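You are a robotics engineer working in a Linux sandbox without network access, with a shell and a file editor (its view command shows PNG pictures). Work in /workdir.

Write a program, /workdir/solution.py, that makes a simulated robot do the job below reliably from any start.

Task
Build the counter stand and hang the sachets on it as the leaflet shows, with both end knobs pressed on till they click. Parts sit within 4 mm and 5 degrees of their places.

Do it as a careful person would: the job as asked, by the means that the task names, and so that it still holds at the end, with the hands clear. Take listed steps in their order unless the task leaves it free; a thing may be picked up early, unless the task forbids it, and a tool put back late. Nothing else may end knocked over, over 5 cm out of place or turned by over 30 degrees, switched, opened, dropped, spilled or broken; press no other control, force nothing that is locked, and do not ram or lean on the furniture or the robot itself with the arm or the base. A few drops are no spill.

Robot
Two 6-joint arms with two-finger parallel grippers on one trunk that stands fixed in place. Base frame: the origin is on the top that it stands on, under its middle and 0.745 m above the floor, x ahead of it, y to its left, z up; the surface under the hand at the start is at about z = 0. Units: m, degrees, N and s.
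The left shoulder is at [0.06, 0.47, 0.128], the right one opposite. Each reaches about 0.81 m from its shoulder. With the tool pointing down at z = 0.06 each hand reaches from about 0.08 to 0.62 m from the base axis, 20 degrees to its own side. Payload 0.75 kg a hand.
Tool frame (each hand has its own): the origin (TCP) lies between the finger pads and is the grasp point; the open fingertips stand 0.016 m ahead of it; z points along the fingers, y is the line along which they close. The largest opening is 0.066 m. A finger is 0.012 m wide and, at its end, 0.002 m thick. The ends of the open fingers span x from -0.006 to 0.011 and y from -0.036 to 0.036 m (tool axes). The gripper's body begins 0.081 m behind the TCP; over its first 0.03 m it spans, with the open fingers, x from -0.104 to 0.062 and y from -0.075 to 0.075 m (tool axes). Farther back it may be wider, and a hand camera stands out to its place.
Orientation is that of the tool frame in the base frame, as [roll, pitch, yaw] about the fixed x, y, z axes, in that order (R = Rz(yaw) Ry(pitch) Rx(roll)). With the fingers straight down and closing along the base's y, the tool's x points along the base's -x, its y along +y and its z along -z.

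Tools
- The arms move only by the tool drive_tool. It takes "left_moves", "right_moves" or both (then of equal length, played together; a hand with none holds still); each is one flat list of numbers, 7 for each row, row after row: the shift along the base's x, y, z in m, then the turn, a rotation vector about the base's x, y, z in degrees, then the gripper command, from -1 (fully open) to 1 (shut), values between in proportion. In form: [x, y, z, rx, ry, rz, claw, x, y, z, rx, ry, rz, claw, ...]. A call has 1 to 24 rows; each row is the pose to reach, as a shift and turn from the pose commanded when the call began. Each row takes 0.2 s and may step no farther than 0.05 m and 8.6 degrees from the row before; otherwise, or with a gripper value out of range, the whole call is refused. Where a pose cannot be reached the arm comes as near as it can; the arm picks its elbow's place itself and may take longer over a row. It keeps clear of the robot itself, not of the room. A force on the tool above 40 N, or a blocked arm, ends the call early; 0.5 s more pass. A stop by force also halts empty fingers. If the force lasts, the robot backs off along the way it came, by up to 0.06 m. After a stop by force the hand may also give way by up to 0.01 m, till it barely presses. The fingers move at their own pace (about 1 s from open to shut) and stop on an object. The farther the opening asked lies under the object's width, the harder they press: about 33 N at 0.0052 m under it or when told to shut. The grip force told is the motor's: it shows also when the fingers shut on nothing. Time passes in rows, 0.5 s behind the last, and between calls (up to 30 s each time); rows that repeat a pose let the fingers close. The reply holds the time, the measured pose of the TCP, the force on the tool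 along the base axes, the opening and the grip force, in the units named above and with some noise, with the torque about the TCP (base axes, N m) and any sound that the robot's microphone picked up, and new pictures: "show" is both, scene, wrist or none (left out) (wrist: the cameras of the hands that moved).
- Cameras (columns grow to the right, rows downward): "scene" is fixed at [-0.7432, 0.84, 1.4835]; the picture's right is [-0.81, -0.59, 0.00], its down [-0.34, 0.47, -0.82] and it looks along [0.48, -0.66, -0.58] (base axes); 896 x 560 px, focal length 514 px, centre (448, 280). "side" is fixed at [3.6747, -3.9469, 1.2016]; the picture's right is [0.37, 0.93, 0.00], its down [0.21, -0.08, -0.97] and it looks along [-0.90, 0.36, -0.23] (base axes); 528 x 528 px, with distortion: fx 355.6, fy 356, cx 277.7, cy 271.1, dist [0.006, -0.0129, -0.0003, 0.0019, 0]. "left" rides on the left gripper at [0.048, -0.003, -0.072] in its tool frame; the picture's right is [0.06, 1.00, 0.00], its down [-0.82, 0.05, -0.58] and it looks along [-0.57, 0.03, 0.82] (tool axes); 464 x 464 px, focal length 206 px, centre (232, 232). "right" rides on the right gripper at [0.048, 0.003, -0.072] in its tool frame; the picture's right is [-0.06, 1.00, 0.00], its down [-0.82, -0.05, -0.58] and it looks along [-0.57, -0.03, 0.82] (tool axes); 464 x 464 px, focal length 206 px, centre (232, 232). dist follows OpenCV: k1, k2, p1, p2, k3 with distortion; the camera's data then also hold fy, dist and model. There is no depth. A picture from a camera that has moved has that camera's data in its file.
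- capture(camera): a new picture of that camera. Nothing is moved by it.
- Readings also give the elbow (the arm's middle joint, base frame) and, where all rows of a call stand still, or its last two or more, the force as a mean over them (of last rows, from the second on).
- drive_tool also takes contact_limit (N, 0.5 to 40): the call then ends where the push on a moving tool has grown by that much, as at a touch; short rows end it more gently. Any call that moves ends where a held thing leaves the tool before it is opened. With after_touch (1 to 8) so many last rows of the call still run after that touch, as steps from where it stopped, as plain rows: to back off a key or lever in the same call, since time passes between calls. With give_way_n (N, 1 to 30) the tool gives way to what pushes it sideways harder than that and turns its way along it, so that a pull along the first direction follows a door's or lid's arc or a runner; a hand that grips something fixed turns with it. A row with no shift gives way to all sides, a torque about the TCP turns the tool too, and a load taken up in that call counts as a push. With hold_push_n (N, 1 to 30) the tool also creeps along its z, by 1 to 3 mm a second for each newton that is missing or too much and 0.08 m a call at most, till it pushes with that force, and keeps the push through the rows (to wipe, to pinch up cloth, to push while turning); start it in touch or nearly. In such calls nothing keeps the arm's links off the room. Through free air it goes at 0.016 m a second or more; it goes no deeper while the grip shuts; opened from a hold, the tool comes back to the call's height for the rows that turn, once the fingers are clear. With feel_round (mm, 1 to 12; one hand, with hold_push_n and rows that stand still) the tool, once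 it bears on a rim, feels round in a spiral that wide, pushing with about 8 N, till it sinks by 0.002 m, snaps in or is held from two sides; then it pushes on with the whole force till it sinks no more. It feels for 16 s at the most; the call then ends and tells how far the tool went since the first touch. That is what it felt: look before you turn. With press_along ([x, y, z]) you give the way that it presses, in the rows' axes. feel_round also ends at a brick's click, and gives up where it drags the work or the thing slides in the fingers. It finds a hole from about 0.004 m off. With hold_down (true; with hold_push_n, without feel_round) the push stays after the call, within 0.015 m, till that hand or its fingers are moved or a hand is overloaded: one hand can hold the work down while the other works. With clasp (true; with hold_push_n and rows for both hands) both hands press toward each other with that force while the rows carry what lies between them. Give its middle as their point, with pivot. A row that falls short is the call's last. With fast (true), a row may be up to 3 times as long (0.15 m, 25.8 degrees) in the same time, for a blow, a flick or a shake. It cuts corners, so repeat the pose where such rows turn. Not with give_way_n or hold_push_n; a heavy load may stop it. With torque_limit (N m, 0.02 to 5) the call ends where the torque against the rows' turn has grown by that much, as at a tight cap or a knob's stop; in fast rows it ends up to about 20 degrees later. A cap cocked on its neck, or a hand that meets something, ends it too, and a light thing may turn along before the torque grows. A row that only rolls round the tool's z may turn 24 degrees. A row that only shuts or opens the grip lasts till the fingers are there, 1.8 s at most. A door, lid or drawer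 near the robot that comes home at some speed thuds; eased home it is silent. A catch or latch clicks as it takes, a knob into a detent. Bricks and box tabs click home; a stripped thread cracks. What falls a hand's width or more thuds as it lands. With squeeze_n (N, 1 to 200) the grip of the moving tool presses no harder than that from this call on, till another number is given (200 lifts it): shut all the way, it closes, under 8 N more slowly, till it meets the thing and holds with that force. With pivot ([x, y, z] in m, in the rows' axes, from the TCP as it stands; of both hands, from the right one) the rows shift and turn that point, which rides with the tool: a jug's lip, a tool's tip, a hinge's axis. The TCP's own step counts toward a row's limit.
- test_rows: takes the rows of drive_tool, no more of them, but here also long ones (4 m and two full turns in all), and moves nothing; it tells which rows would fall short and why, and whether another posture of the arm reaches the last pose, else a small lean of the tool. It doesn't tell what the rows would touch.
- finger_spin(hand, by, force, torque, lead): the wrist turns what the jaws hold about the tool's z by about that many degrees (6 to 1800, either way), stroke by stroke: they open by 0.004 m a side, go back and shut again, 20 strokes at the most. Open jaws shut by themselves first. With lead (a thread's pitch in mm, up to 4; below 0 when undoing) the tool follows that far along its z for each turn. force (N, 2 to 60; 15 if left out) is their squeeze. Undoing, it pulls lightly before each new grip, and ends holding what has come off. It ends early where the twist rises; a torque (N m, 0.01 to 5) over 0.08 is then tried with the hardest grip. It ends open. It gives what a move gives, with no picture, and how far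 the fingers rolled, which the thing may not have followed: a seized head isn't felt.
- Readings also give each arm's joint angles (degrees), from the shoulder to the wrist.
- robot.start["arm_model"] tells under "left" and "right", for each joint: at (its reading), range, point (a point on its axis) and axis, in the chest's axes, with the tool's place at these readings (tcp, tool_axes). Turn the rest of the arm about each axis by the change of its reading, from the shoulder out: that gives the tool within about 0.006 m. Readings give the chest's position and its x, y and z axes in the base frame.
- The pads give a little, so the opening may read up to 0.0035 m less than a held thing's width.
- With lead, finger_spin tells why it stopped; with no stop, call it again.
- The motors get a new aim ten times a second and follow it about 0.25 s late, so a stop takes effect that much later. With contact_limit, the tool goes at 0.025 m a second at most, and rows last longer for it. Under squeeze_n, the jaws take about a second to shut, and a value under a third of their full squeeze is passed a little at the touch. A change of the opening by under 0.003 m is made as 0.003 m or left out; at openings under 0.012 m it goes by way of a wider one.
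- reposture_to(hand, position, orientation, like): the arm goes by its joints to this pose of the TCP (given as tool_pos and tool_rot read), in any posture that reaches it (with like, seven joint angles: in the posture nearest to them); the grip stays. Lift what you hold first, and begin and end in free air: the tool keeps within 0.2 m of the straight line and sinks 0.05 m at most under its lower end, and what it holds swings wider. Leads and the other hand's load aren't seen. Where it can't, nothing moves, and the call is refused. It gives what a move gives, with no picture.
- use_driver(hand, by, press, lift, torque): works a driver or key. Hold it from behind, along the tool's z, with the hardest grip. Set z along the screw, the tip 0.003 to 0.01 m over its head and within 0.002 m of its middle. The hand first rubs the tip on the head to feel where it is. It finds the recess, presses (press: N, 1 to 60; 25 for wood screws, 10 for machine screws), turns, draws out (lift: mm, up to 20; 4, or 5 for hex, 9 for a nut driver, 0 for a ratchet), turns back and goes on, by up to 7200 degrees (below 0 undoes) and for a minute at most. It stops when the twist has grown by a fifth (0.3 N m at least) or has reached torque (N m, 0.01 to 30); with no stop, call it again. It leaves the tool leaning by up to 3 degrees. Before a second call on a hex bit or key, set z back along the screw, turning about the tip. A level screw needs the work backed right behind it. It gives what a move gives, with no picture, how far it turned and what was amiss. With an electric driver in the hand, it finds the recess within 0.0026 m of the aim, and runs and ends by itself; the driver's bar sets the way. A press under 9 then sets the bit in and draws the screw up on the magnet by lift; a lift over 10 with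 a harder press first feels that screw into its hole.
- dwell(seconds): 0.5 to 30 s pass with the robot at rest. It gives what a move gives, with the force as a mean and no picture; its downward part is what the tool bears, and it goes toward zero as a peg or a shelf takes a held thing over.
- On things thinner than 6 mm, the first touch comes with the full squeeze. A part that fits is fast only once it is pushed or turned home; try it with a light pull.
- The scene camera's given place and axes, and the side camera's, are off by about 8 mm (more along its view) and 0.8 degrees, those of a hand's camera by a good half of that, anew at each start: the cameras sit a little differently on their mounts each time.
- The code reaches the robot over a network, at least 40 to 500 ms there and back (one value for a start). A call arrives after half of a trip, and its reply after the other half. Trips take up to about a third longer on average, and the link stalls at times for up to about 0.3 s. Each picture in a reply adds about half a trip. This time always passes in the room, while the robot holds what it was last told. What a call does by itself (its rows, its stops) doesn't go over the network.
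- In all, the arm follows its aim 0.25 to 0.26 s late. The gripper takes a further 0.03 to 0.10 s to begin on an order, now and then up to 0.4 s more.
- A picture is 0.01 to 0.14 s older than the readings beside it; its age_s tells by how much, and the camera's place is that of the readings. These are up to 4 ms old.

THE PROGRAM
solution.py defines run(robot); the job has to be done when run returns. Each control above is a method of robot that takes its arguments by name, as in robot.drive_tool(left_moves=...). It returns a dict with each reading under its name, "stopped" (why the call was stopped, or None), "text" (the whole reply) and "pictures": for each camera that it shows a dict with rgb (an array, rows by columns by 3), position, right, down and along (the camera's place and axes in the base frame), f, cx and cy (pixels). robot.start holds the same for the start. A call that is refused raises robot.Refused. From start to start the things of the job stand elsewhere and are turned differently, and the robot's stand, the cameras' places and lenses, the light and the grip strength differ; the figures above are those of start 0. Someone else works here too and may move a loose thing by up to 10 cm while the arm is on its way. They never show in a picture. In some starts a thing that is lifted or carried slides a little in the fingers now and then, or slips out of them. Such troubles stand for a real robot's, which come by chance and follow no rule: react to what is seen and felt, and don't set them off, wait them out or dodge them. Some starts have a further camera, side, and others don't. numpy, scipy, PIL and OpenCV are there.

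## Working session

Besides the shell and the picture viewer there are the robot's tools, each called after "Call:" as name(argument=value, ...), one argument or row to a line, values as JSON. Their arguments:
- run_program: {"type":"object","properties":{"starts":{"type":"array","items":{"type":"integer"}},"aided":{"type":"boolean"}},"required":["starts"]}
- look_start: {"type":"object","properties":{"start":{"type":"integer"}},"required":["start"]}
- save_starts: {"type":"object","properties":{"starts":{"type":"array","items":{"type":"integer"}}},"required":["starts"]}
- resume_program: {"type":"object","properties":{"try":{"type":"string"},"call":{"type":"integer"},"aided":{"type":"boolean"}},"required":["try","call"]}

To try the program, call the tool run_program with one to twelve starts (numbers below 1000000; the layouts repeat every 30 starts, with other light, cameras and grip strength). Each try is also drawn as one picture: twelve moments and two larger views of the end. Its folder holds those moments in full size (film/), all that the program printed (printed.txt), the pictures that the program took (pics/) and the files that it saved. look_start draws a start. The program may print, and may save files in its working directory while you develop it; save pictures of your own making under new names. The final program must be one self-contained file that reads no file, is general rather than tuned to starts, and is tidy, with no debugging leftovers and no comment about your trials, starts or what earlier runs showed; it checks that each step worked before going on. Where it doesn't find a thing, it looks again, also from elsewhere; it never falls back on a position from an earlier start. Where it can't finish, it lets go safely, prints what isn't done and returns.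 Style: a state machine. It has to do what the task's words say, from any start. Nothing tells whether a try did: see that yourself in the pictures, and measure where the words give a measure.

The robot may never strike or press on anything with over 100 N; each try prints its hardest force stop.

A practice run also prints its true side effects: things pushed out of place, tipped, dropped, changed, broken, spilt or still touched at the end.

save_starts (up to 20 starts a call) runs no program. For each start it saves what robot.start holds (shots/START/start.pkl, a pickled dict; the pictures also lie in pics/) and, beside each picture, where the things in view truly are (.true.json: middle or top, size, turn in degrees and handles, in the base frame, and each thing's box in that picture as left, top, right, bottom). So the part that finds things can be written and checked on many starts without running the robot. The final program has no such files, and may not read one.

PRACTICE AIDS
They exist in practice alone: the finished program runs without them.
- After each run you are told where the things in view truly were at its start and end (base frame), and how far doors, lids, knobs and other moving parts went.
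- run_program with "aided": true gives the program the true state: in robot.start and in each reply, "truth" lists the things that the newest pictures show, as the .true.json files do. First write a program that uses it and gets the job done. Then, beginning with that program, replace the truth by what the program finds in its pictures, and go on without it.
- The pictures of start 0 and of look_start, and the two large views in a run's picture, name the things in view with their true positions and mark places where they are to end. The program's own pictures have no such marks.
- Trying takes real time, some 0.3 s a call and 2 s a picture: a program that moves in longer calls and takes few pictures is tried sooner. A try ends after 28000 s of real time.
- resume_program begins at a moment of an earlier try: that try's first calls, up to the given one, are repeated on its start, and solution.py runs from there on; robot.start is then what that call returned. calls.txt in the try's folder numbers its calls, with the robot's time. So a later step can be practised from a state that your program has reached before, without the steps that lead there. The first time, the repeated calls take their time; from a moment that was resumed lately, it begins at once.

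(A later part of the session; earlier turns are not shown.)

View /workdir/v/a.png

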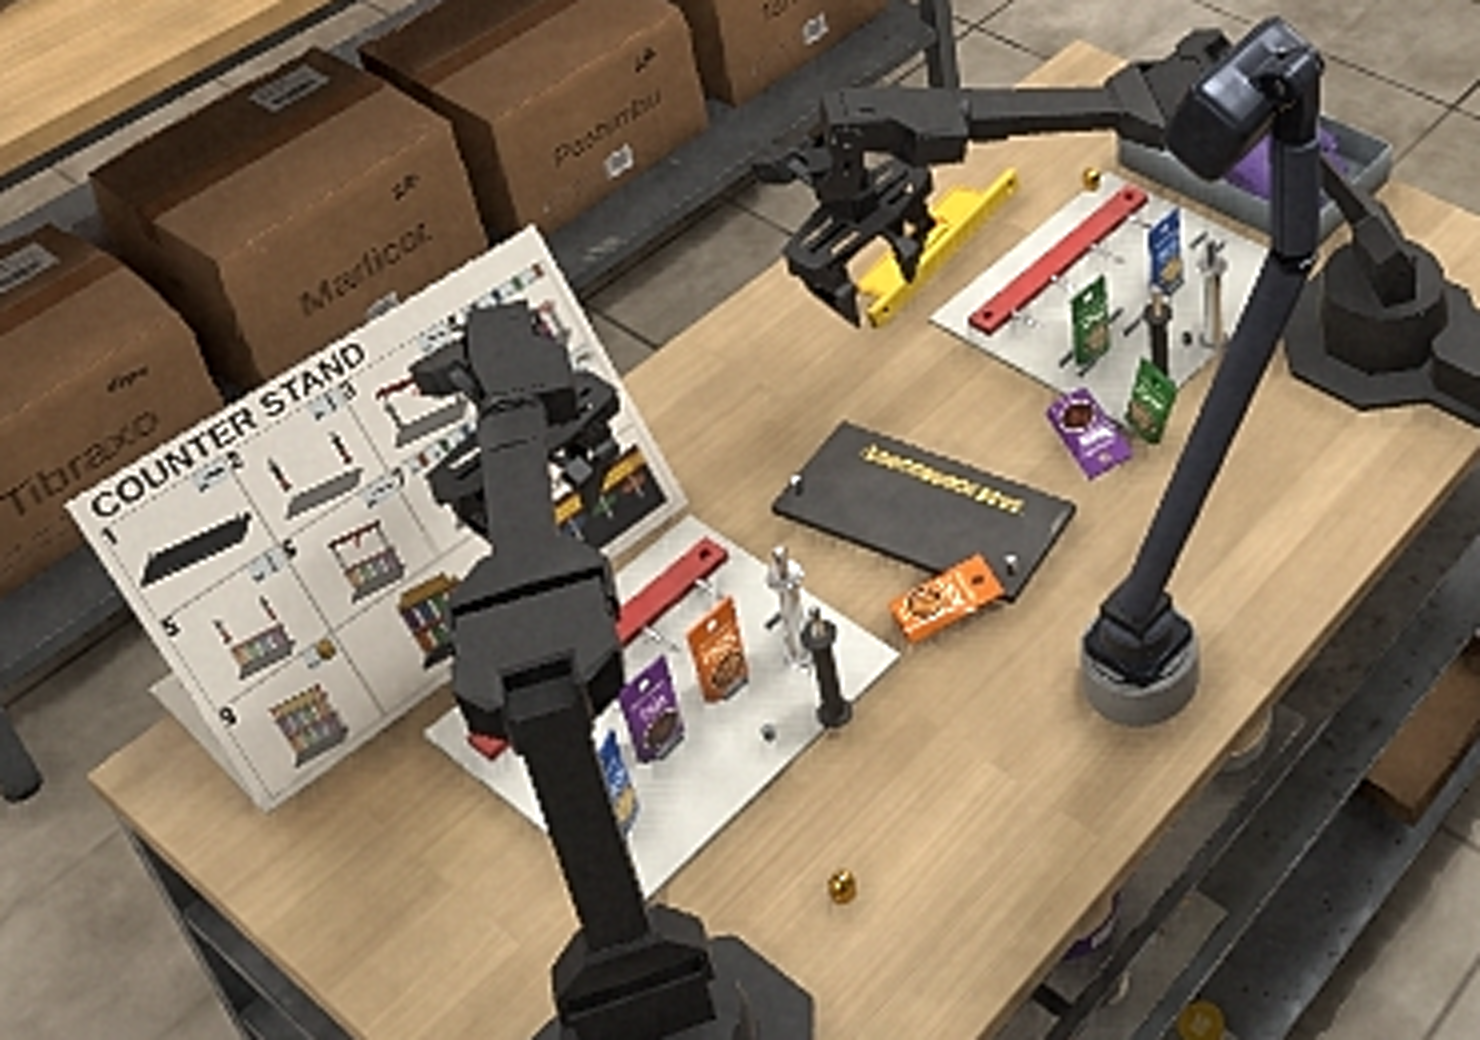

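View /workdir/v/b.png

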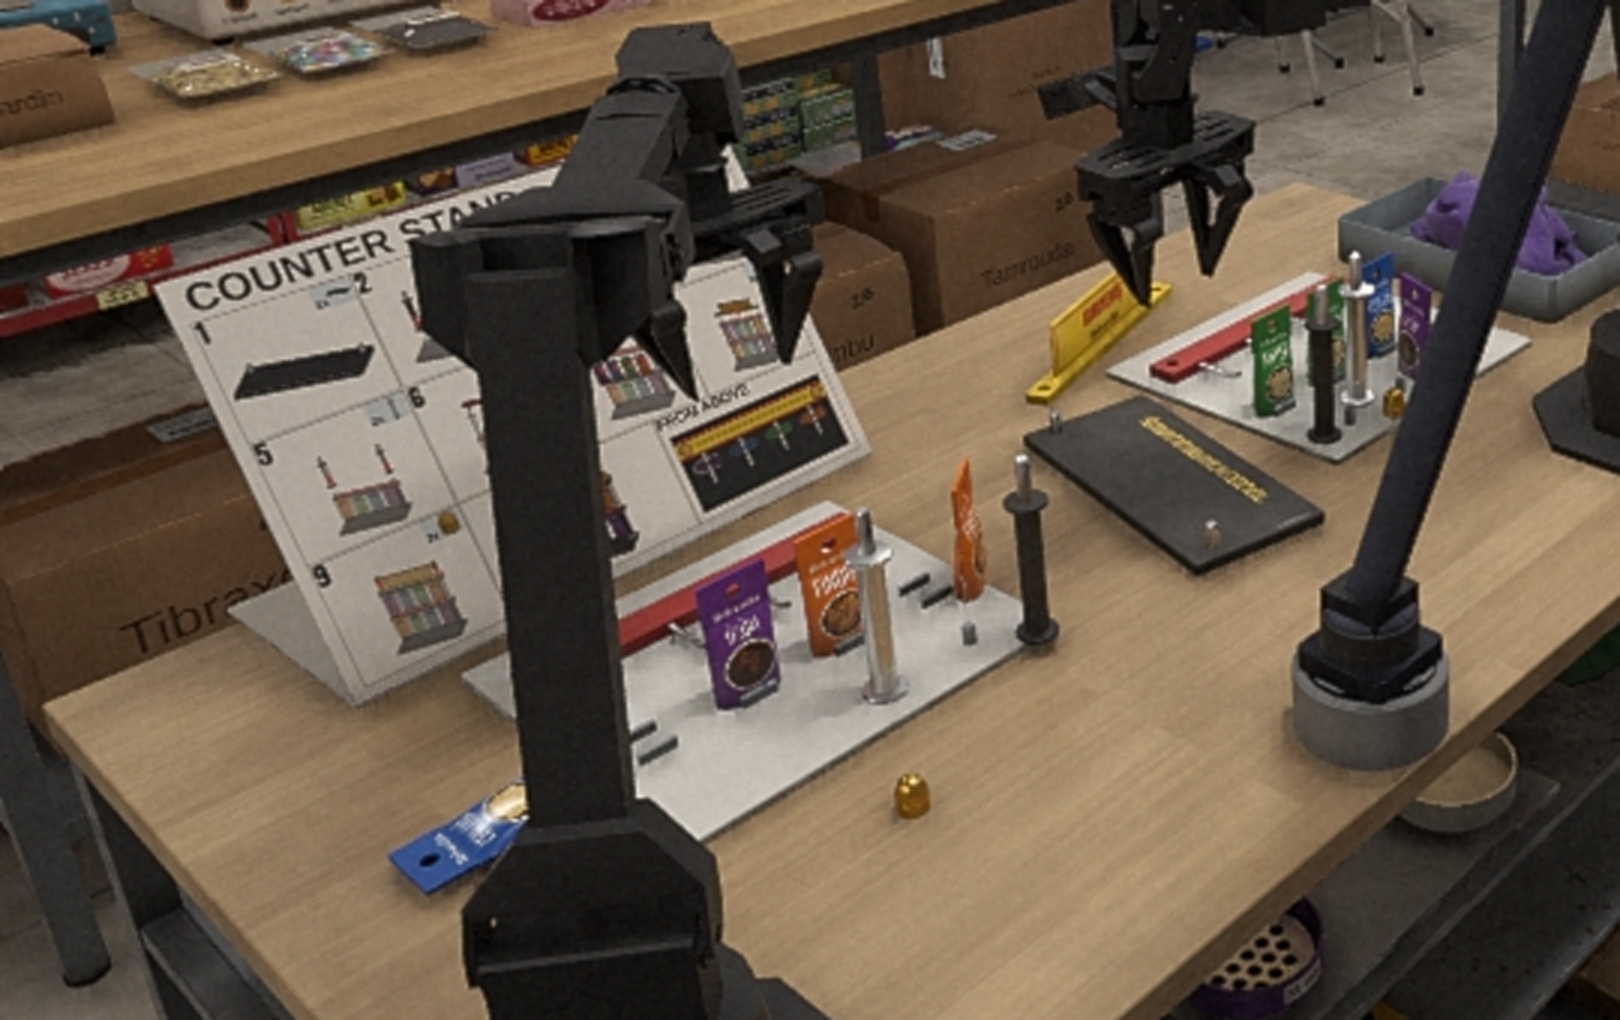

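```bash
cd /workdir; python3 - <<'E'
import cv2, numpy as np, json
for i in (7,12,17,16):
    im=cv2.imread(f'/workdir/shots/{i}/pics/000_scene.png')
    cv2.imwrite(f'/workdir/v/s{i}.png',cv2.resize(im,None,fx=2,fy=2,interpolation=cv2.INTER_CUBIC))
E
```

```text
(no output)
```

View /workdir/v/s17.png

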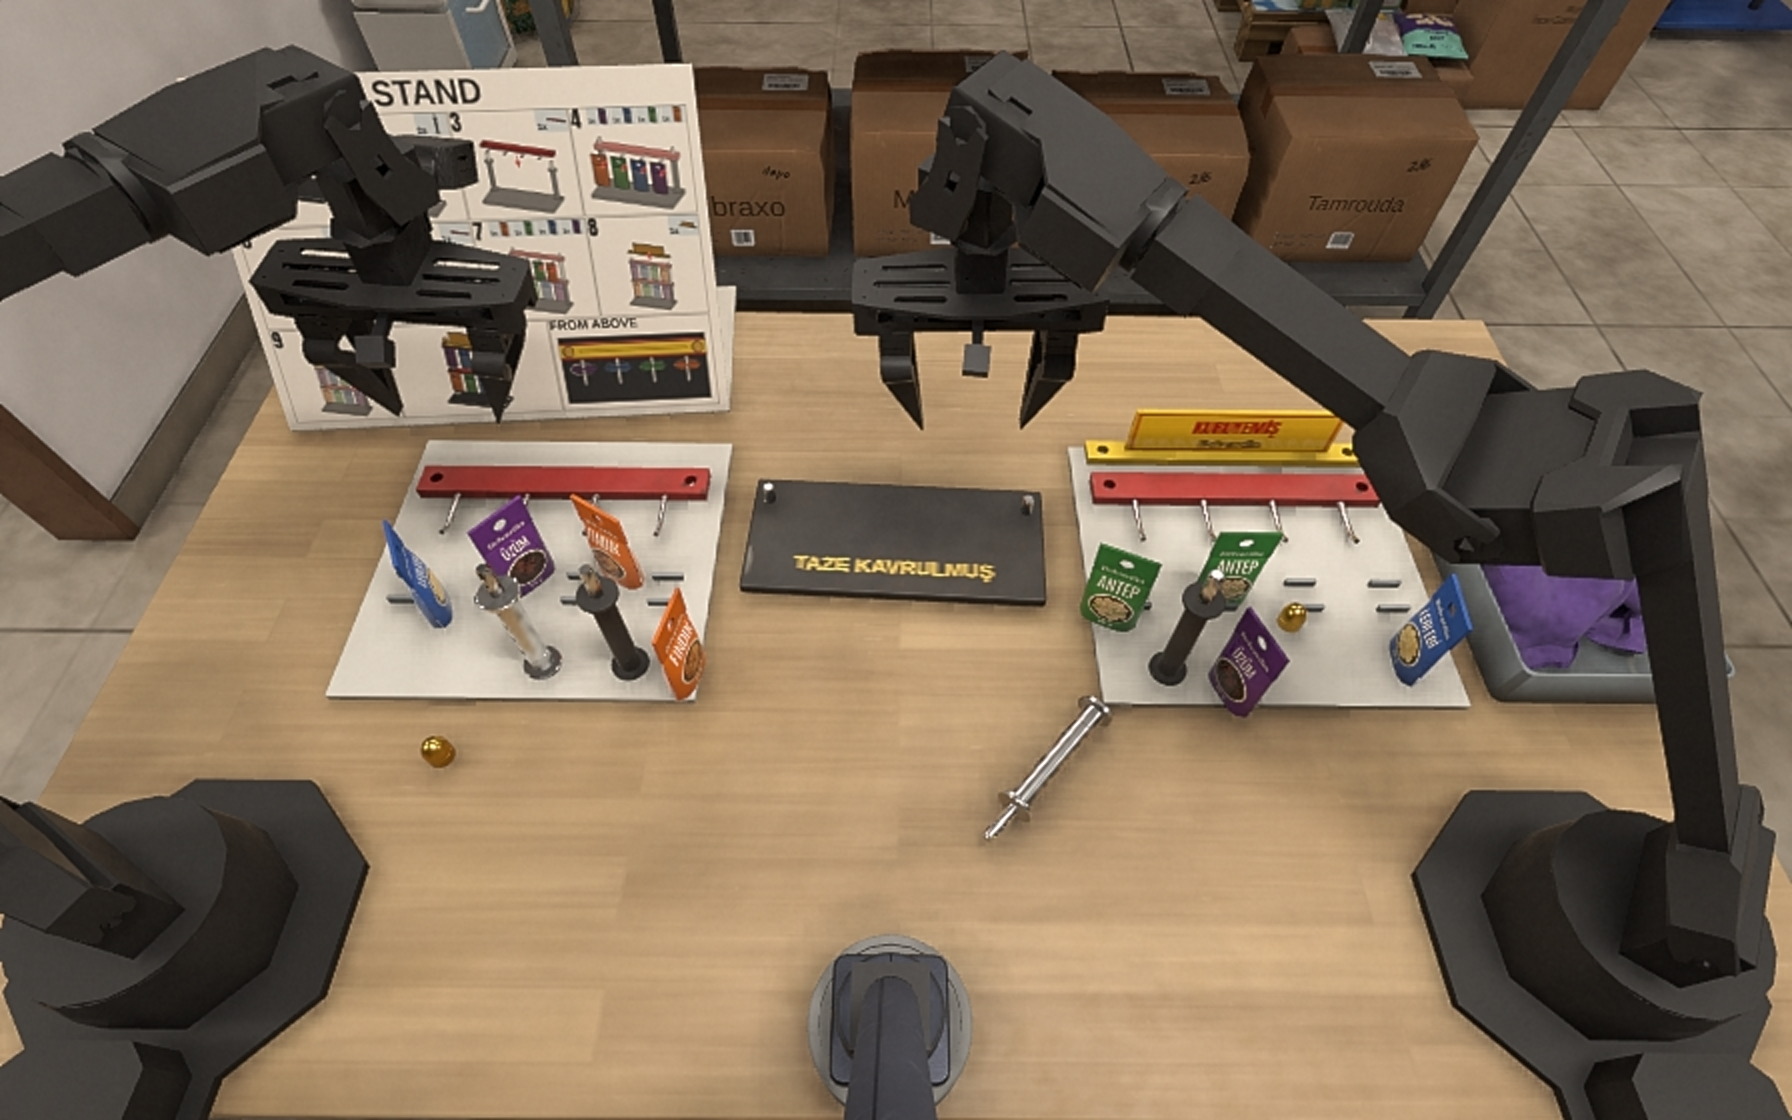

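View /workdir/v/s16.png

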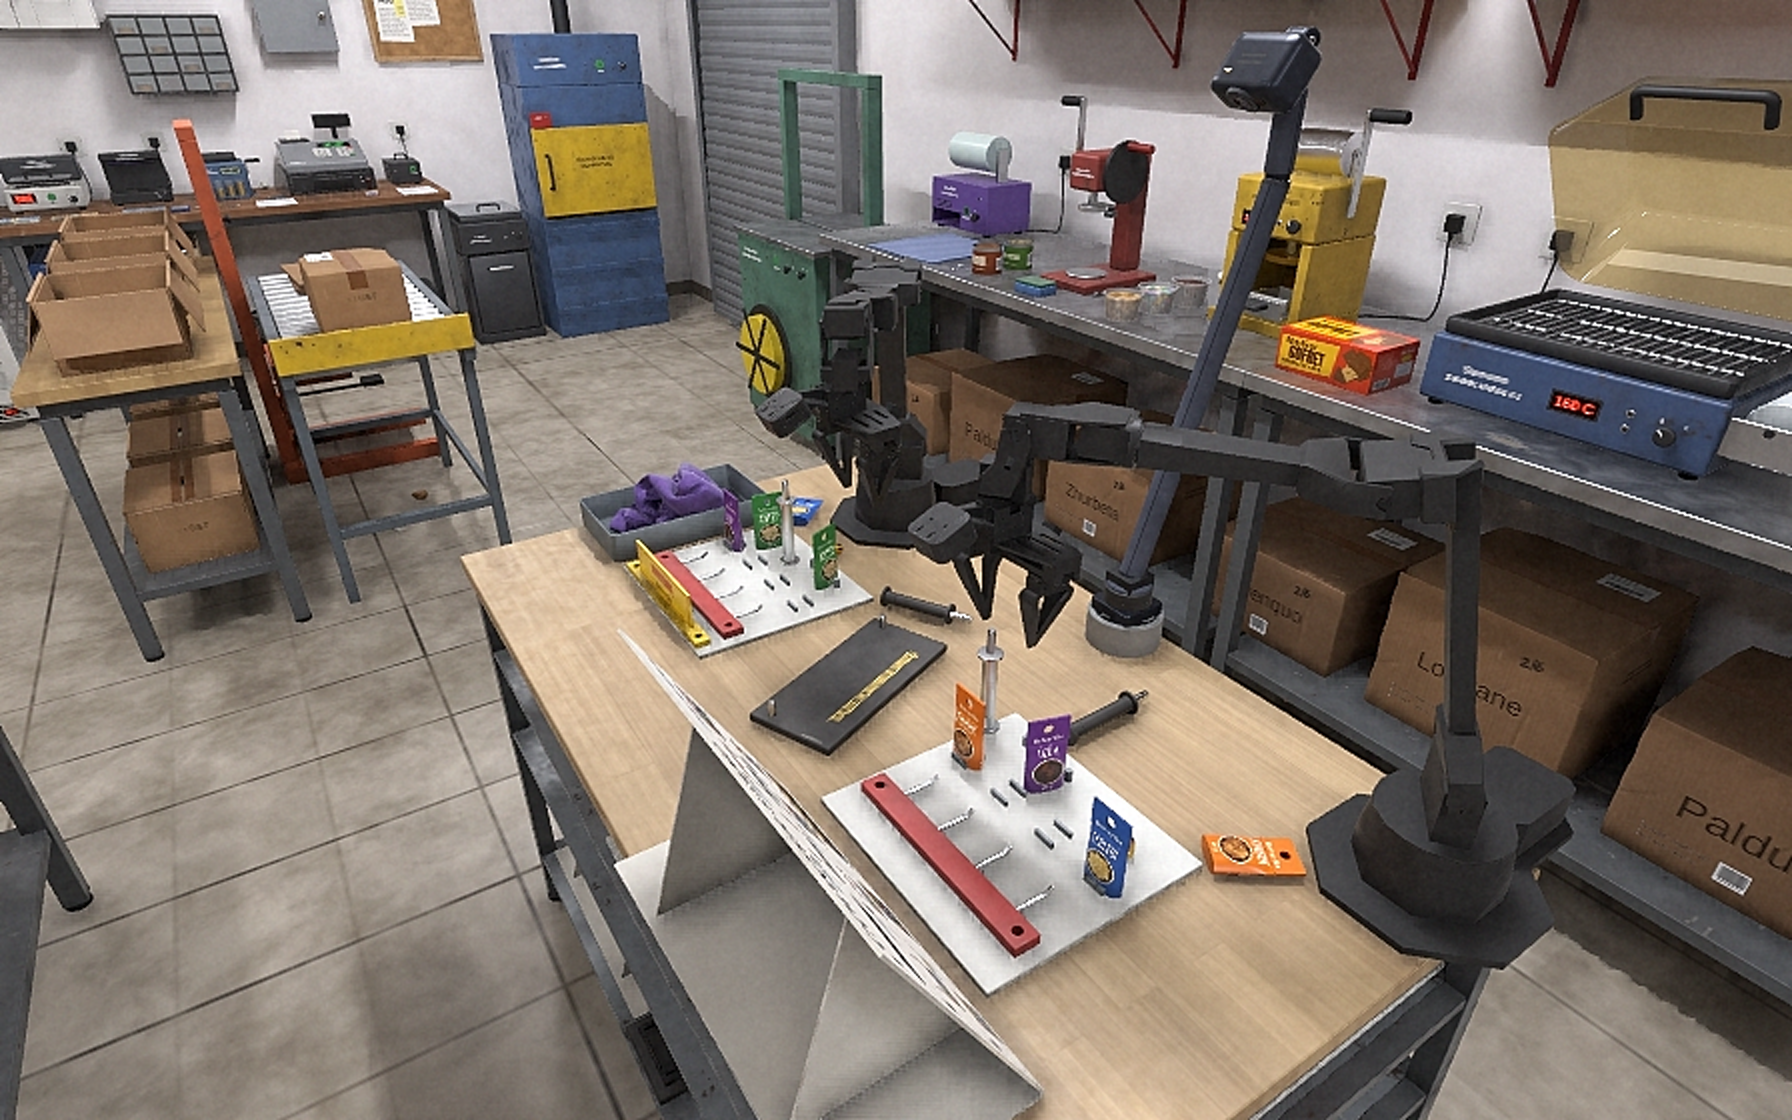

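Call:
save_starts(
  starts=[20,21,22,23,24,25,26,27,28,29,30,31,32,33,34,35,36,37,38,39],
)

```text
shots/20: start.pkl, pics/000_scene.true.json, pics/000_right.true.json, pics/000_left.true.json, pics/000_side.true.json
shots/21: start.pkl, pics/000_scene.true.json, pics/000_right.true.json, pics/000_left.true.json, pics/000_side.true.json
shots/22: start.pkl, pics/000_scene.true.json, pics/000_right.true.json, pics/000_left.true.json, pics/000_side.true.json
shots/23: start.pkl, pics/000_scene.true.json, pics/000_right.true.json, pics/000_left.true.json, pics/000_side.true.json
shots/24: start.pkl, pics/000_scene.true.json, pics/000_right.true.json, pics/000_left.true.json, pics/000_side.true.json
shots/25: start.pkl, pics/000_scene.true.json, pics/000_right.true.json, pics/000_left.true.json, pics/000_side.true.json
shots/26: start.pkl, pics/000_scene.true.json, pics/000_right.true.json, pics/000_left.true.json, pics/000_side.true.json
shots/27: start.pkl, pics/000_scene.true.json, pics/000_right.true.json, pics/000_left.true.json, pics/000_side.true.json
shots/28: start.pkl, pics/000_scene.true.json, pics/000_right.true.json, pics/000_left.true.json, pics/000_side.true.json
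shots/29: start.pkl, pics/000_scene.true.json, pics/000_right.true.json, pics/000_left.true.json, pics/000_side.true.json
shots/30: start.pkl, pics/000_scene.true.json, pics/000_right.true.json, pics/000_left.true.json, pics/000_side.true.json
shots/31: start.pkl, pics/000_scene.true.json, pics/000_right.true.json, pics/000_left.true.json, pics/000_side.true.json
shots/32: start.pkl, pics/000_scene.true.json, pics/000_right.true.json, pics/000_left.true.json, pics/000_side.true.json
shots/33: start.pkl, pics/000_scene.true.json, pics/000_right.true.json, pics/000_left.true.json, pics/000_side.true.json
shots/34: start.pkl, pics/000_scene.true.json, pics/000_right.true.json, pics/000_left.true.json, pics/000_side.true.json
shots/35: start.pkl, pics/000_scene.true.json, pics/000_right.true.json, pics/000_left.true.json, pics/000_side.true.json
shots/36: start.pkl, pics/000_scene.true.json, pics/000_right.true.json, pics/000_left.true.json, pics/000_side.true.json
shots/37: start.pkl, pics/000_scene.true.json, pics/000_right.true.json, pics/000_left.true.json, pics/000_side.true.json
shots/38: start.pkl, pics/000_scene.true.json, pics/000_right.true.json, pics/000_left.true.json, pics/000_side.true.json
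shots/39: start.pkl, pics/000_scene.true.json, pics/000_right.true.json, pics/000_left.true.json, pics/000_side.true.json
```

```bash
cd /workdir; cat > /tmp/a.py <<'E'
import json,cv2,numpy as np,collections
col={'chickpea':(255,100,0),'hazelnut':(0,130,255),'pistachio':(0,160,0),'raisin':(160,0,130),'post':(0,0,0),'peg':(0,0,220),'header':(0,200,220),'stand':(90,90,90)}
S=330
def P(x,y): return (int(S*0.62-y*S),int(S*0.66-x*S))
tiles=[]
lie=collections.Counter()
for i in range(30):
    im=np.full((int(S*0.7),int(S*1.24),3),255,np.uint8)
    t=json.load(open(f'shots/{i}/pics/000_scene.true.json'))['things']
    row=[]
    for th in t:
        n=th['name'].split()[0]; c=th['centre']; s=th['size']; a=np.radians(th['yaw'])
        if n=='post':
            if th['tilt']<20: cv2.circle(im,P(*c[:2]),5,col[n],-1)
            else: cv2.circle(im,P(*c[:2]),int(0.068*S),col[n],1)
        else:
            sx,sy=s[0],s[1]
            if th['tilt']>45: sy=s[2]
            u=np.array([np.cos(a),np.sin(a)]);v=np.array([-u[1],u[0]])
            pts=np.array([P(*(np.array(c[:2])+u*sx/2*p+v*sy/2*q)) for p,q in((1,1),(1,-1),(-1,-1),(-1,1))])
            if th['tilt']>3: cv2.polylines(im,[pts],True,col[n],1)
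            else: cv2.fillPoly(im,[pts],col[n])
            cv2.line(im,P(*c[:2]),P(*(np.array(c[:2])-v*(sy/2+0.015))),col[n],1)
        if th['tilt']>2: row.append((n,th['tilt'],th['centre'][2]))
        if n in('stand',): row.append(('FOOT',c[:2],th['yaw']))
        if n in('header','peg') and abs(th['yaw']+90)>5: row.append((n,'yaw',th['yaw']))
    print(i,len(t),row)
    for y in(.47,-.47): cv2.circle(im,P(.06,y),int(.1*S),(150,150,150),1)
    cv2.circle(im,P(0,0),12,(150,150,150),1)
    cv2.putText(im,str(i),(3,15),0,.6,(0,0,0),2); cv2.rectangle(im,(0,0),(im.shape[1]-1,im.shape[0]-1),(0,0,0))
    tiles.append(im)
cv2.imwrite('v/lay.png',np.vstack([np.hstack(tiles[r*5:r*5+5]) for r in range(6)]))
for i in (0,30,1,31):
    t=json.load(open(f'shots/{i}/pics/000_scene.true.json'))['things']
    print(i,[(x['name'][:4],x['centre']) for x in t][:6])
    print(open(f'shots/{i}/pics/000_scene.json').read())
E
python3 /tmp/a.py
```

```text
0 16 [('FOOT', [0.278, -0.026], 11.0), ('pistachio', 16, 0.05), ('raisin', 96, 0.011), ('hazelnut', 86, 0.014), ('header', 100, 0.007), ('header', 'yaw', -82.0)]
1 16 [('FOOT', [0.32, -0.019], 23.0), ('pistachio', 91, 0.009)]
2 16 [('FOOT', [0.314, -0.135], -12.0), ('chickpea', 91, 0.009), ('header', 'yaw', -70.0)]
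3 16 [('FOOT', [0.382, -0.004], 18.0), ('hazelnut', 91, 0.009)]
4 16 [('FOOT', [0.275, -0.034], -166.0), ('raisin', 96, 0.011), ('raisin', 91, 0.009), ('pistachio', 91, 0.009)]
5 16 [('FOOT', [0.373, -0.052], 81.0), ('raisin', 95, 0.02), ('post', 90, 0.023), ('chickpea', 14, 0.05)]
6 16 [('FOOT', [0.388, -0.093], 11.0)]
7 16 [('FOOT', [0.354, -0.027], -179.0), ('post', 90, 0.015), ('chickpea', 91, 0.009), ('post', 90, 0.015)]
8 16 [('FOOT', [0.34, -0.038], 17.0), ('post', 90, 0.015), ('post', 90, 0.015), ('peg', 'yaw', 94.0), ('raisin', 91, 0.009)]
9 16 [('FOOT', [0.361, -0.057], 176.0)]
10 16 [('FOOT', [0.336, 0.058], 159.0), ('post', 90, 0.015), ('post', 90, 0.015)]
11 16 [('FOOT', [0.338, -0.089], 162.0), ('post', 90, 0.015), ('post', 88, 0.017), ('post', 90, 0.015), ('chickpea', 91, 0.009)]
12 16 [('FOOT', [0.27, -0.079], 23.0), ('post', 88, 0.017), ('post', 90, 0.015)]
13 16 [('FOOT', [0.388, -0.01], -85.0), ('pistachio', 91, 0.009), ('chickpea', 91, 0.009), ('hazelnut', 87, 0.013)]
14 16 [('FOOT', [0.343, -0.077], -169.0), ('peg', 'yaw', 96.0), ('hazelnut', 91, 0.009)]
15 16 [('FOOT', [0.329, -0.091], 173.0), ('hazelnut', 88, 0.013), ('chickpea', 91, 0.009), ('pistachio', 91, 0.009)]
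16 16 [('FOOT', [0.361, -0.107], -157.0), ('post', 90, 0.015), ('post', 90, 0.015), ('hazelnut', 91, 0.009), ('chickpea', 91, 0.009)]
17 16 [('FOOT', [0.387, -0.002], -93.0), ('post', 90, 0.015)]
18 16 [('FOOT', [0.26, -0.079], -153.0), ('post', 90, 0.015), ('peg', 'yaw', 95.0)]
19 16 [('FOOT', [0.353, -0.055], -4.0), ('post', 90, 0.015), ('peg', 'yaw', 89.0), ('hazelnut', 13, 0.049), ('post', 90, 0.015), ('hazelnut', 91, 0.009)]
20 16 [('FOOT', [0.437, -0.124], -177.0), ('pistachio', 91, 0.009)]
21 16 [('FOOT', [0.342, -0.012], -153.0), ('chickpea', 91, 0.009), ('post', 88, 0.017), ('post', 90, 0.015)]
22 16 [('FOOT', [0.383, -0.116], -20.0), ('post', 90, 0.015), ('hazelnut', 91, 0.009)]
23 16 [('FOOT', [0.357, -0.09], -173.0), ('peg', 'yaw', 82.0), ('hazelnut', 91, 0.009), ('chickpea', 91, 0.009), ('header', 'yaw', 88.0)]
24 16 [('FOOT', [0.417, -0.163], -171.0), ('post', 90, 0.015), ('post', 90, 0.015)]
25 16 [('FOOT', [0.372, 0.083], -177.0), ('post', 90, 0.015), ('pistachio', 91, 0.009)]
26 16 [('FOOT', [0.338, 0.001], 20.0), ('peg', 'yaw', 98.0), ('chickpea', 18, 0.05), ('chickpea', 91, 0.009)]
27 16 [('FOOT', [0.352, 0.017], -23.0), ('post', 90, 0.015), ('raisin', 91, 0.009), ('hazelnut', 91, 0.009)]
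28 16 [('FOOT', [0.28, -0.089], 3.0), ('post', 90, 0.015), ('pistachio', 91, 0.017), ('hazelnut', 91, 0.009)]
29 16 [('FOOT', [0.255, -0.016], 2.0), ('peg', 'yaw', -83.0)]
0 [('stan', [0.278, -0.026, 0.016]), ('post', [0.183, 0.182, 0.076]), ('post', [0.191, -0.273, 0.076]), ('peg ', [0.371, 0.25, 0.015]), ('haze', [0.281, 0.214, 0.053]), ('pist', [0.164, -0.225, 0.05])]
{"position": [-0.7432, 0.84, 1.4835], "right": [-0.8106, -0.5856, 0.0], "down": [-0.339, 0.4693, -0.8154], "along": [0.4775, -0.661, -0.5789], "f": 514.1, "cx": 448.0, "cy": 280.0, "age_s": 0.032}
30 [('stan', [0.278, -0.026, 0.016]), ('post', [0.183, 0.182, 0.076]), ('post', [0.191, -0.273, 0.076]), ('peg ', [0.37, 0.25, 0.015]), ('haze', [0.281, 0.214, 0.053]), ('pist', [0.164, -0.225, 0.05])]
{"position": [-0.4269, 1.123, 0.8231], "right": [-0.8834, -0.4686, 0.0], "down": [-0.179, 0.3375, -0.9242], "along": [0.433, -0.8164, -0.382], "f": 700.2, "cx": 448.0, "cy": 280.0, "age_s": 0.065}
1 [('stan', [0.32, -0.019, 0.016]), ('post', [0.251, 0.177, 0.076]), ('post', [0.287, -0.179, 0.076]), ('peg ', [0.421, 0.3, 0.015]), ('haze', [0.331, 0.264, 0.053]), ('pist', [0.166, -0.205, 0.009])]
{"position": [-0.7431, 0.5551, 1.2366], "right": [-0.6775, -0.7355, 0.0], "down": [-0.432, 0.3979, -0.8094], "along": [0.5953, -0.5483, -0.5873], "f": 451.9, "cx": 448.0, "cy": 280.0, "age_s": 0.111}
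31 [('stan', [0.32, -0.019, 0.016]), ('post', [0.251, 0.177, 0.076]), ('post', [0.287, -0.179, 0.076]), ('peg ', [0.42, 0.3, 0.015]), ('haze', [0.331, 0.264, 0.053]), ('pist', [0.166, -0.205, 0.009])]
{"position": [0.9007, 0.7851, 0.8579], "right": [-0.8772, 0.4801, 0.0], "down": [0.2687, 0.4909, -0.8287], "along": [-0.3979, -0.727, -0.5596], "f": 416.0, "cx": 448.0, "cy": 280.0, "age_s": 0.105}
```

View /workdir/v/lay.png

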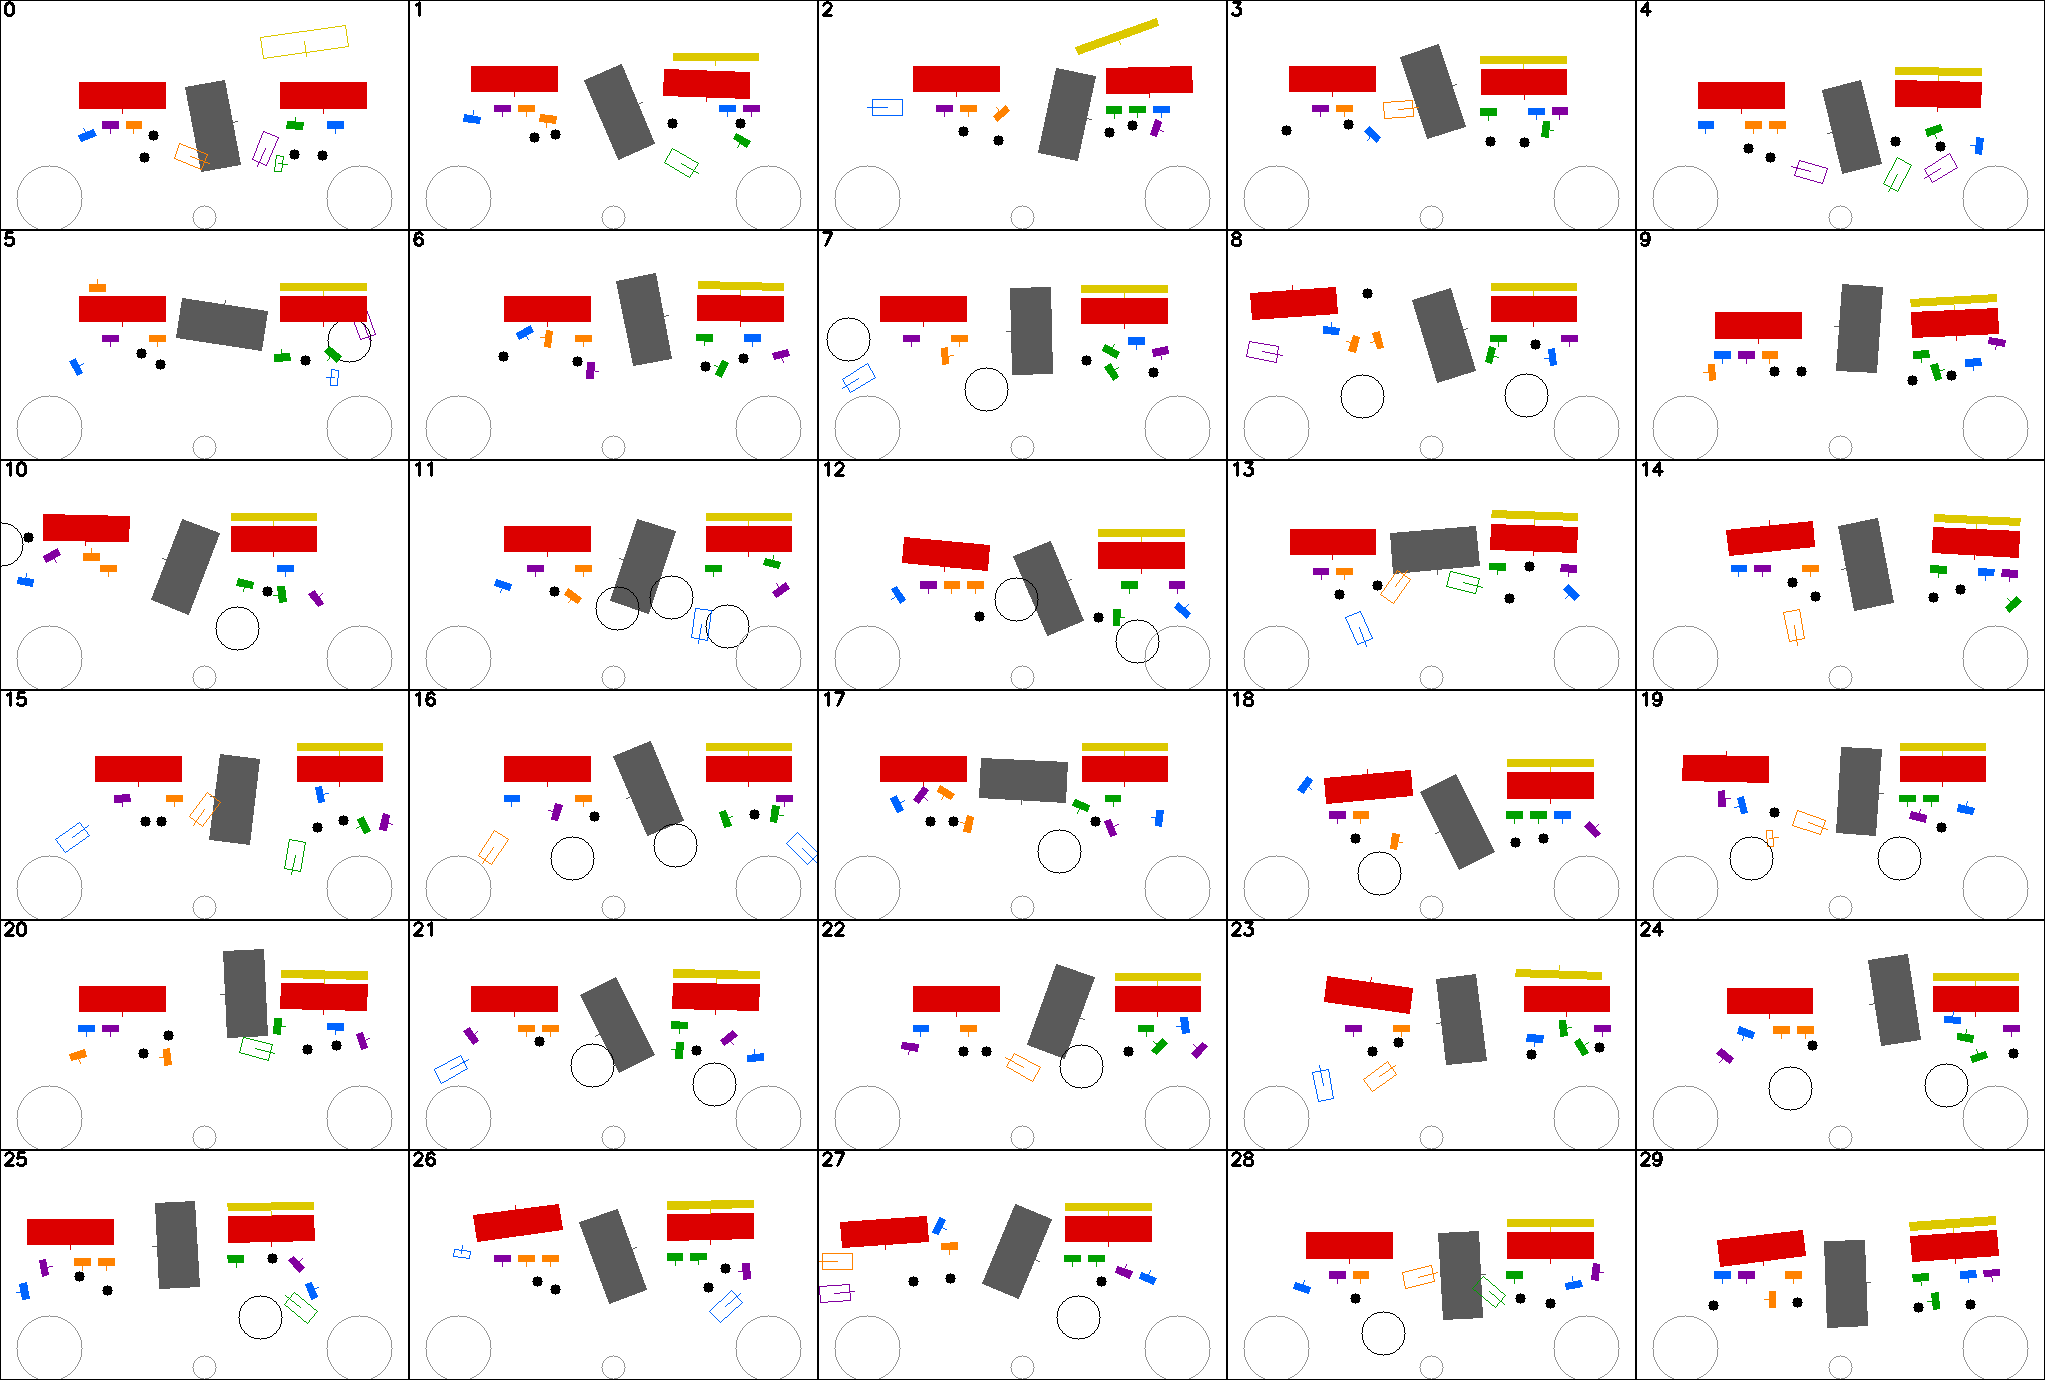

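```bash
cd /workdir; grep -l -i knob shots/*/pics/*.true.json | head -3; cat shots/*/pics/*.true.json | grep -o '"name": "[a-z ]*"' | sort | uniq -c
mkdir -p dev; cat > dev/ex.py <<'E'
import numpy as np, pickle, time
from scipy.spatial.transform import Rotation as Rot
LOG=[]
def pose(r,h):
    return np.array(r[h+'_tool_pos']), Rot.from_euler('xyz',r[h+'_tool_rot'],degrees=True).as_matrix()
DOWN=np.diag([-1.,1,-1])
def ori(yaw=0,pitch=0,roll=0):
    "yaw about z; pitch>0 leans the fingers forward; roll about the tool z"
    return Rot.from_euler('z',yaw,degrees=True).as_matrix()@Rot.from_euler('y',-pitch,degrees=True).as_matrix()@DOWN@Rot.from_euler('z',roll,degrees=True).as_matrix()
class X:
    def __init__(s,robot):
        s.robot=robot; s.r=robot.start; s.g={'left':-1,'right':-1}; s.log('start',{},s.r)
    def log(s,name,kw,r):
        LOG.append((name,kw,r))
    def call(s,name,**kw):
        t=time.time()
        r=getattr(s.robot,name)(**kw)
        if name!='test_rows':
            s.r={**s.r,**r}
        s.log(name,kw,r); s.dt=time.time()-t
        return r
    def go(s,h,p=None,R=None,g=None,hold=1,step=0.04,**kw):
        p0,R0=pose(s.r,h)
        dp=np.zeros(3) if p is None else np.array(p)-p0
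        rv=np.zeros(3) if R is None else Rot.from_matrix(R@R0.T).as_rotvec(degrees=True)
        return s.rel(h,dp,rv,g,hold,step,**kw)
    def rel(s,h,dp,rv=(0,0,0),g=None,hold=1,step=0.04,**kw):
        dp=np.array(dp,float);rv=np.array(rv,float)
        if g is not None: s.g[h]=g
        n=max(1,int(np.ceil(max(np.linalg.norm(dp)/step,np.linalg.norm(rv)/8))))
        if n+hold>24:
            s.rel(h,dp/2,rv/2,None,0,step); return s.rel(h,dp/2,rv/2,None,hold,step,**kw)
        rows=[]
        for i in list(range(1,n+1))+[n]*hold: rows+=list(dp*i/n)+list(rv*i/n)+[s.g[h]]
        return s.call('drive_tool',**{h+'_moves':[float(x) for x in rows]},**kw)
    def save(s):
        pickle.dump(LOG,open('log.pkl','wb'))
E
cat dev/ex.py > solution.py; cat >> solution.py <<'E'
def run(robot):
    x=X(robot)
    print([a for a in dir(robot) if not a.startswith('_')])
    print(robot.start.get('truth'))
    for p,R in [((0.36,0.38,0.22),ori(0,25)),((0.43,0.48,0.24),ori(0,30)),((0.43,0.30,0.24),ori(0,30)),((0.43,0.30,0.15),ori(0,30)),((0.43,0.39,0.17),ori(0,30)),((0.43,0.48,0.15),ori(0,30))]:
        r=x.go('left',p,R,show='wrist'); print(x.dt,r['text'])
    r=x.call('capture',camera='left'); print(x.dt,r['text'],r.keys())
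    r=x.call('capture',camera='scene'); print(x.dt)
    r=x.call('test_rows',left_moves=[0,-0.5,0,0,0,0,-1]); print(x.dt,r)
    r=x.call('dwell',seconds=1); print(x.dt,r)
    x.save()
E
```

```text
    320 "name": "chickpea sachet"
    320 "name": "hazelnut sachet"
    160 "name": "header sign"
    320 "name": "peg rail"
    320 "name": "pistachio sachet"
    640 "name": "post"
    320 "name": "raisin sachet"
    160 "name": "stand foot"
```

Call:
run_program(
  starts=[17],
  aided=true,
)

```text
start 17: the program ran to its end; ended at 11 s after 10 calls; force stops 0; side effects: none; picture: runs/004_start17/film.png
truly, at the start (base frame, m): stand foot middle [0.387, -0.002, 0.016], turned -93.0 degrees; post middle [0.261, 0.21, 0.076], turned -90.0 degrees; post middle [0.261, -0.22, 0.076], turned -90.0 degrees; peg rail middle [0.421, 0.3, 0.015], turned -90.0 degrees; hazelnut sachet middle [0.253, 0.163, 0.053], turned 168.0 degrees; pistachio sachet middle [0.331, -0.274, 0.053], turned -90.0 degrees; chickpea sachet middle [0.314, 0.38, 0.053], turned 27.0 degrees; raisin sachet middle [0.242, -0.266, 0.053], turned 22.0 degrees; post middle [0.261, 0.28, 0.076], turned -90.0 degrees; post middle [0.171, -0.112, 0.015], turned -131.0 degrees; peg rail middle [0.42, -0.31, 0.015], turned -90.0 degrees; raisin sachet middle [0.342, 0.309, 0.053], turned -39.0 degrees; chickpea sachet middle [0.271, -0.414, 0.053], turned 174.0 degrees; pistachio sachet middle [0.31, -0.178, 0.053], turned -114.0 degrees; hazelnut sachet middle [0.349, 0.233, 0.053], turned -122.0 degrees; header sign middle [0.488, -0.31, 0.039], turned -90.0 degrees
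truly, at the end (base frame, m): stand foot middle [0.387, -0.002, 0.016], turned -93.0 degrees; post middle [0.261, 0.21, 0.076], turned -90.0 degrees; post middle [0.261, -0.22, 0.076], turned -90.0 degrees; peg rail middle [0.421, 0.3, 0.015], turned -90.0 degrees; hazelnut sachet middle [0.253, 0.163, 0.053], turned 168.0 degrees; pistachio sachet middle [0.331, -0.274, 0.053], turned -90.0 degrees; chickpea sachet middle [0.314, 0.38, 0.053], turned 27.0 degrees; raisin sachet middle [0.242, -0.266, 0.053], turned 22.0 degrees; post middle [0.261, 0.28, 0.076], turned -90.0 degrees; post middle [0.171, -0.112, 0.015], turned -131.0 degrees; peg rail middle [0.42, -0.31, 0.015], turned -90.0 degrees; raisin sachet middle [0.342, 0.309, 0.053], turned -39.0 degrees; chickpea sachet middle [0.271, -0.414, 0.053], turned 174.0 degrees; pistachio sachet middle [0.31, -0.178, 0.053], turned -114.0 degrees; hazelnut sachet middle [0.349, 0.233, 0.053], turned -122.0 degrees; header sign middle [0.488, -0.31, 0.039], turned -90.0 degrees
 -0.2, 105.8, 55.2], 'right_elbow': [0.1879, -0.283, 0.334], 'chest position': [0.0001, -0.0001, 0.1279], 'chest axes': [[1.0, 0.0, 0.0], [0.0, 1.0, 0.0], [0.0, 0.0, 1.0]], 'head pan, tilt': [0.0, 54.9], 'truth': [{'name': 'stand foot', 'centre': [0.387, -0.002, 0.016], 'size': [0.26, 0.12, 0.032], 'yaw': -93.0, 'tilt': 0, 'foot_top_z': [0.0, 0.032]}, {'name': 'post', 'centre': [0.261, 0.21, 0.076], 'size': [0.03, 0.03, 0.136], 'yaw': -90.0, 'tilt': 0, 'foot_top_z': [0.008, 0.144]}, {'name': 'post', 'centre': [0.261, -0.22, 0.076], 'size': [0.03, 0.03, 0.136], 'yaw': -90.0, 'tilt': 0, 'foot_top_z': [0.008, 0.144]}, {'name': 'peg rail', 'centre': [0.421, 0.3, 0.015], 'size': [0.26, 0.077, 0.013], 'yaw': -90.0, 'tilt': 0, 'foot_top_z': [0.008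, 0.021]}, {'name': 'hazelnut sachet', 'centre': [0.253, 0.163, 0.053], 'size': [0.048, 0.02, 0.09], 'yaw': 168.0, 'tilt': 0, 'foot_top_z': [0.008, 0.098]}, {'name': 'pistachio sachet', 'centre': [0.331, -0.274, 0.053], 'size': [0.048, 0.02, 0.09], 'yaw': -90.0, 'tilt': 0, 'foot_top_z': [0.008, 0.098]}, {'name': 'chickpea sachet', 'centre': [0.314, 0.38, 0.053], 'size': [0.048, 0.02, 0.09], 'yaw': 27.0, 'tilt': 0, 'foot_top_z': [0.008, 0.098]}, {'name': 'raisin sachet', 'centre': [0.242, -0.266, 0.053], 'size': [0.048, 0.02, 0.09], 'yaw': 22.0, 'tilt': 0, 'foot_top_z': [0.008, 0.098]}, {'name': 'post', 'centre': [0.261, 0.28, 0.076], 'size': [0.03, 0.03, 0.136], 'yaw': -90.0, 'tilt': 0, 'foot_top_z': [0.008, 0.144]}, {'name': 'post', 'centre': [0.171, -0.112, 0.015], 'size': [0.03, 0.03, 0.136], 'yaw': -131.0, 'tilt': 90, 'foot_top_z': [-0.004, 0.034]}, {'name': 'peg rail', 'centre': [0.42, -0.31, 0.015], 'size': [0.26, 0.077, 0.013], 'yaw': -90.0, 'tilt': 0, 'foot_top_z': [0.008, 0.021]}, {'name': 'raisin sachet', 'centre': [0.342, 0.309, 0.053], 'size': [0.048, 0.02, 0.09], 'yaw': -39.0, 'tilt': 0, 'foot_top_z': [0.008, 0.098]}, {'name': 'chickpea sachet', 'centre': [0.271, -0.414, 0.053], 'size': [0.048, 0.02, 0.09], 'yaw': 174.0, 'tilt': 0, 'foot_top_z': [0.008, 0.098]}, {'name': 'pistachio sachet', 'centre': [0.31, -0.178, 0.053], 'size': [0.048, 0.02, 0.09], 'yaw': -114.0, 'tilt': 0, 'foot_top_z': [0.008, 0.098]}, {'name': 'hazelnut sachet', 'centre': [0.349, 0.233, 0.053], 'size': [0.048, 0.02, 0.09], 'yaw': -122.0, 'tilt': 0, 'foot_top_z': [0.008, 0.098]}, {'name': 'header sign', 'centre': [0.488, -0.31, 0.039], 'size': [0.26, 0.022, 0.062], 'yaw': -90.0, 'tilt': 0, 'foot_top_z': [0.008, 0.07]}], 'pictures': {}}
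```

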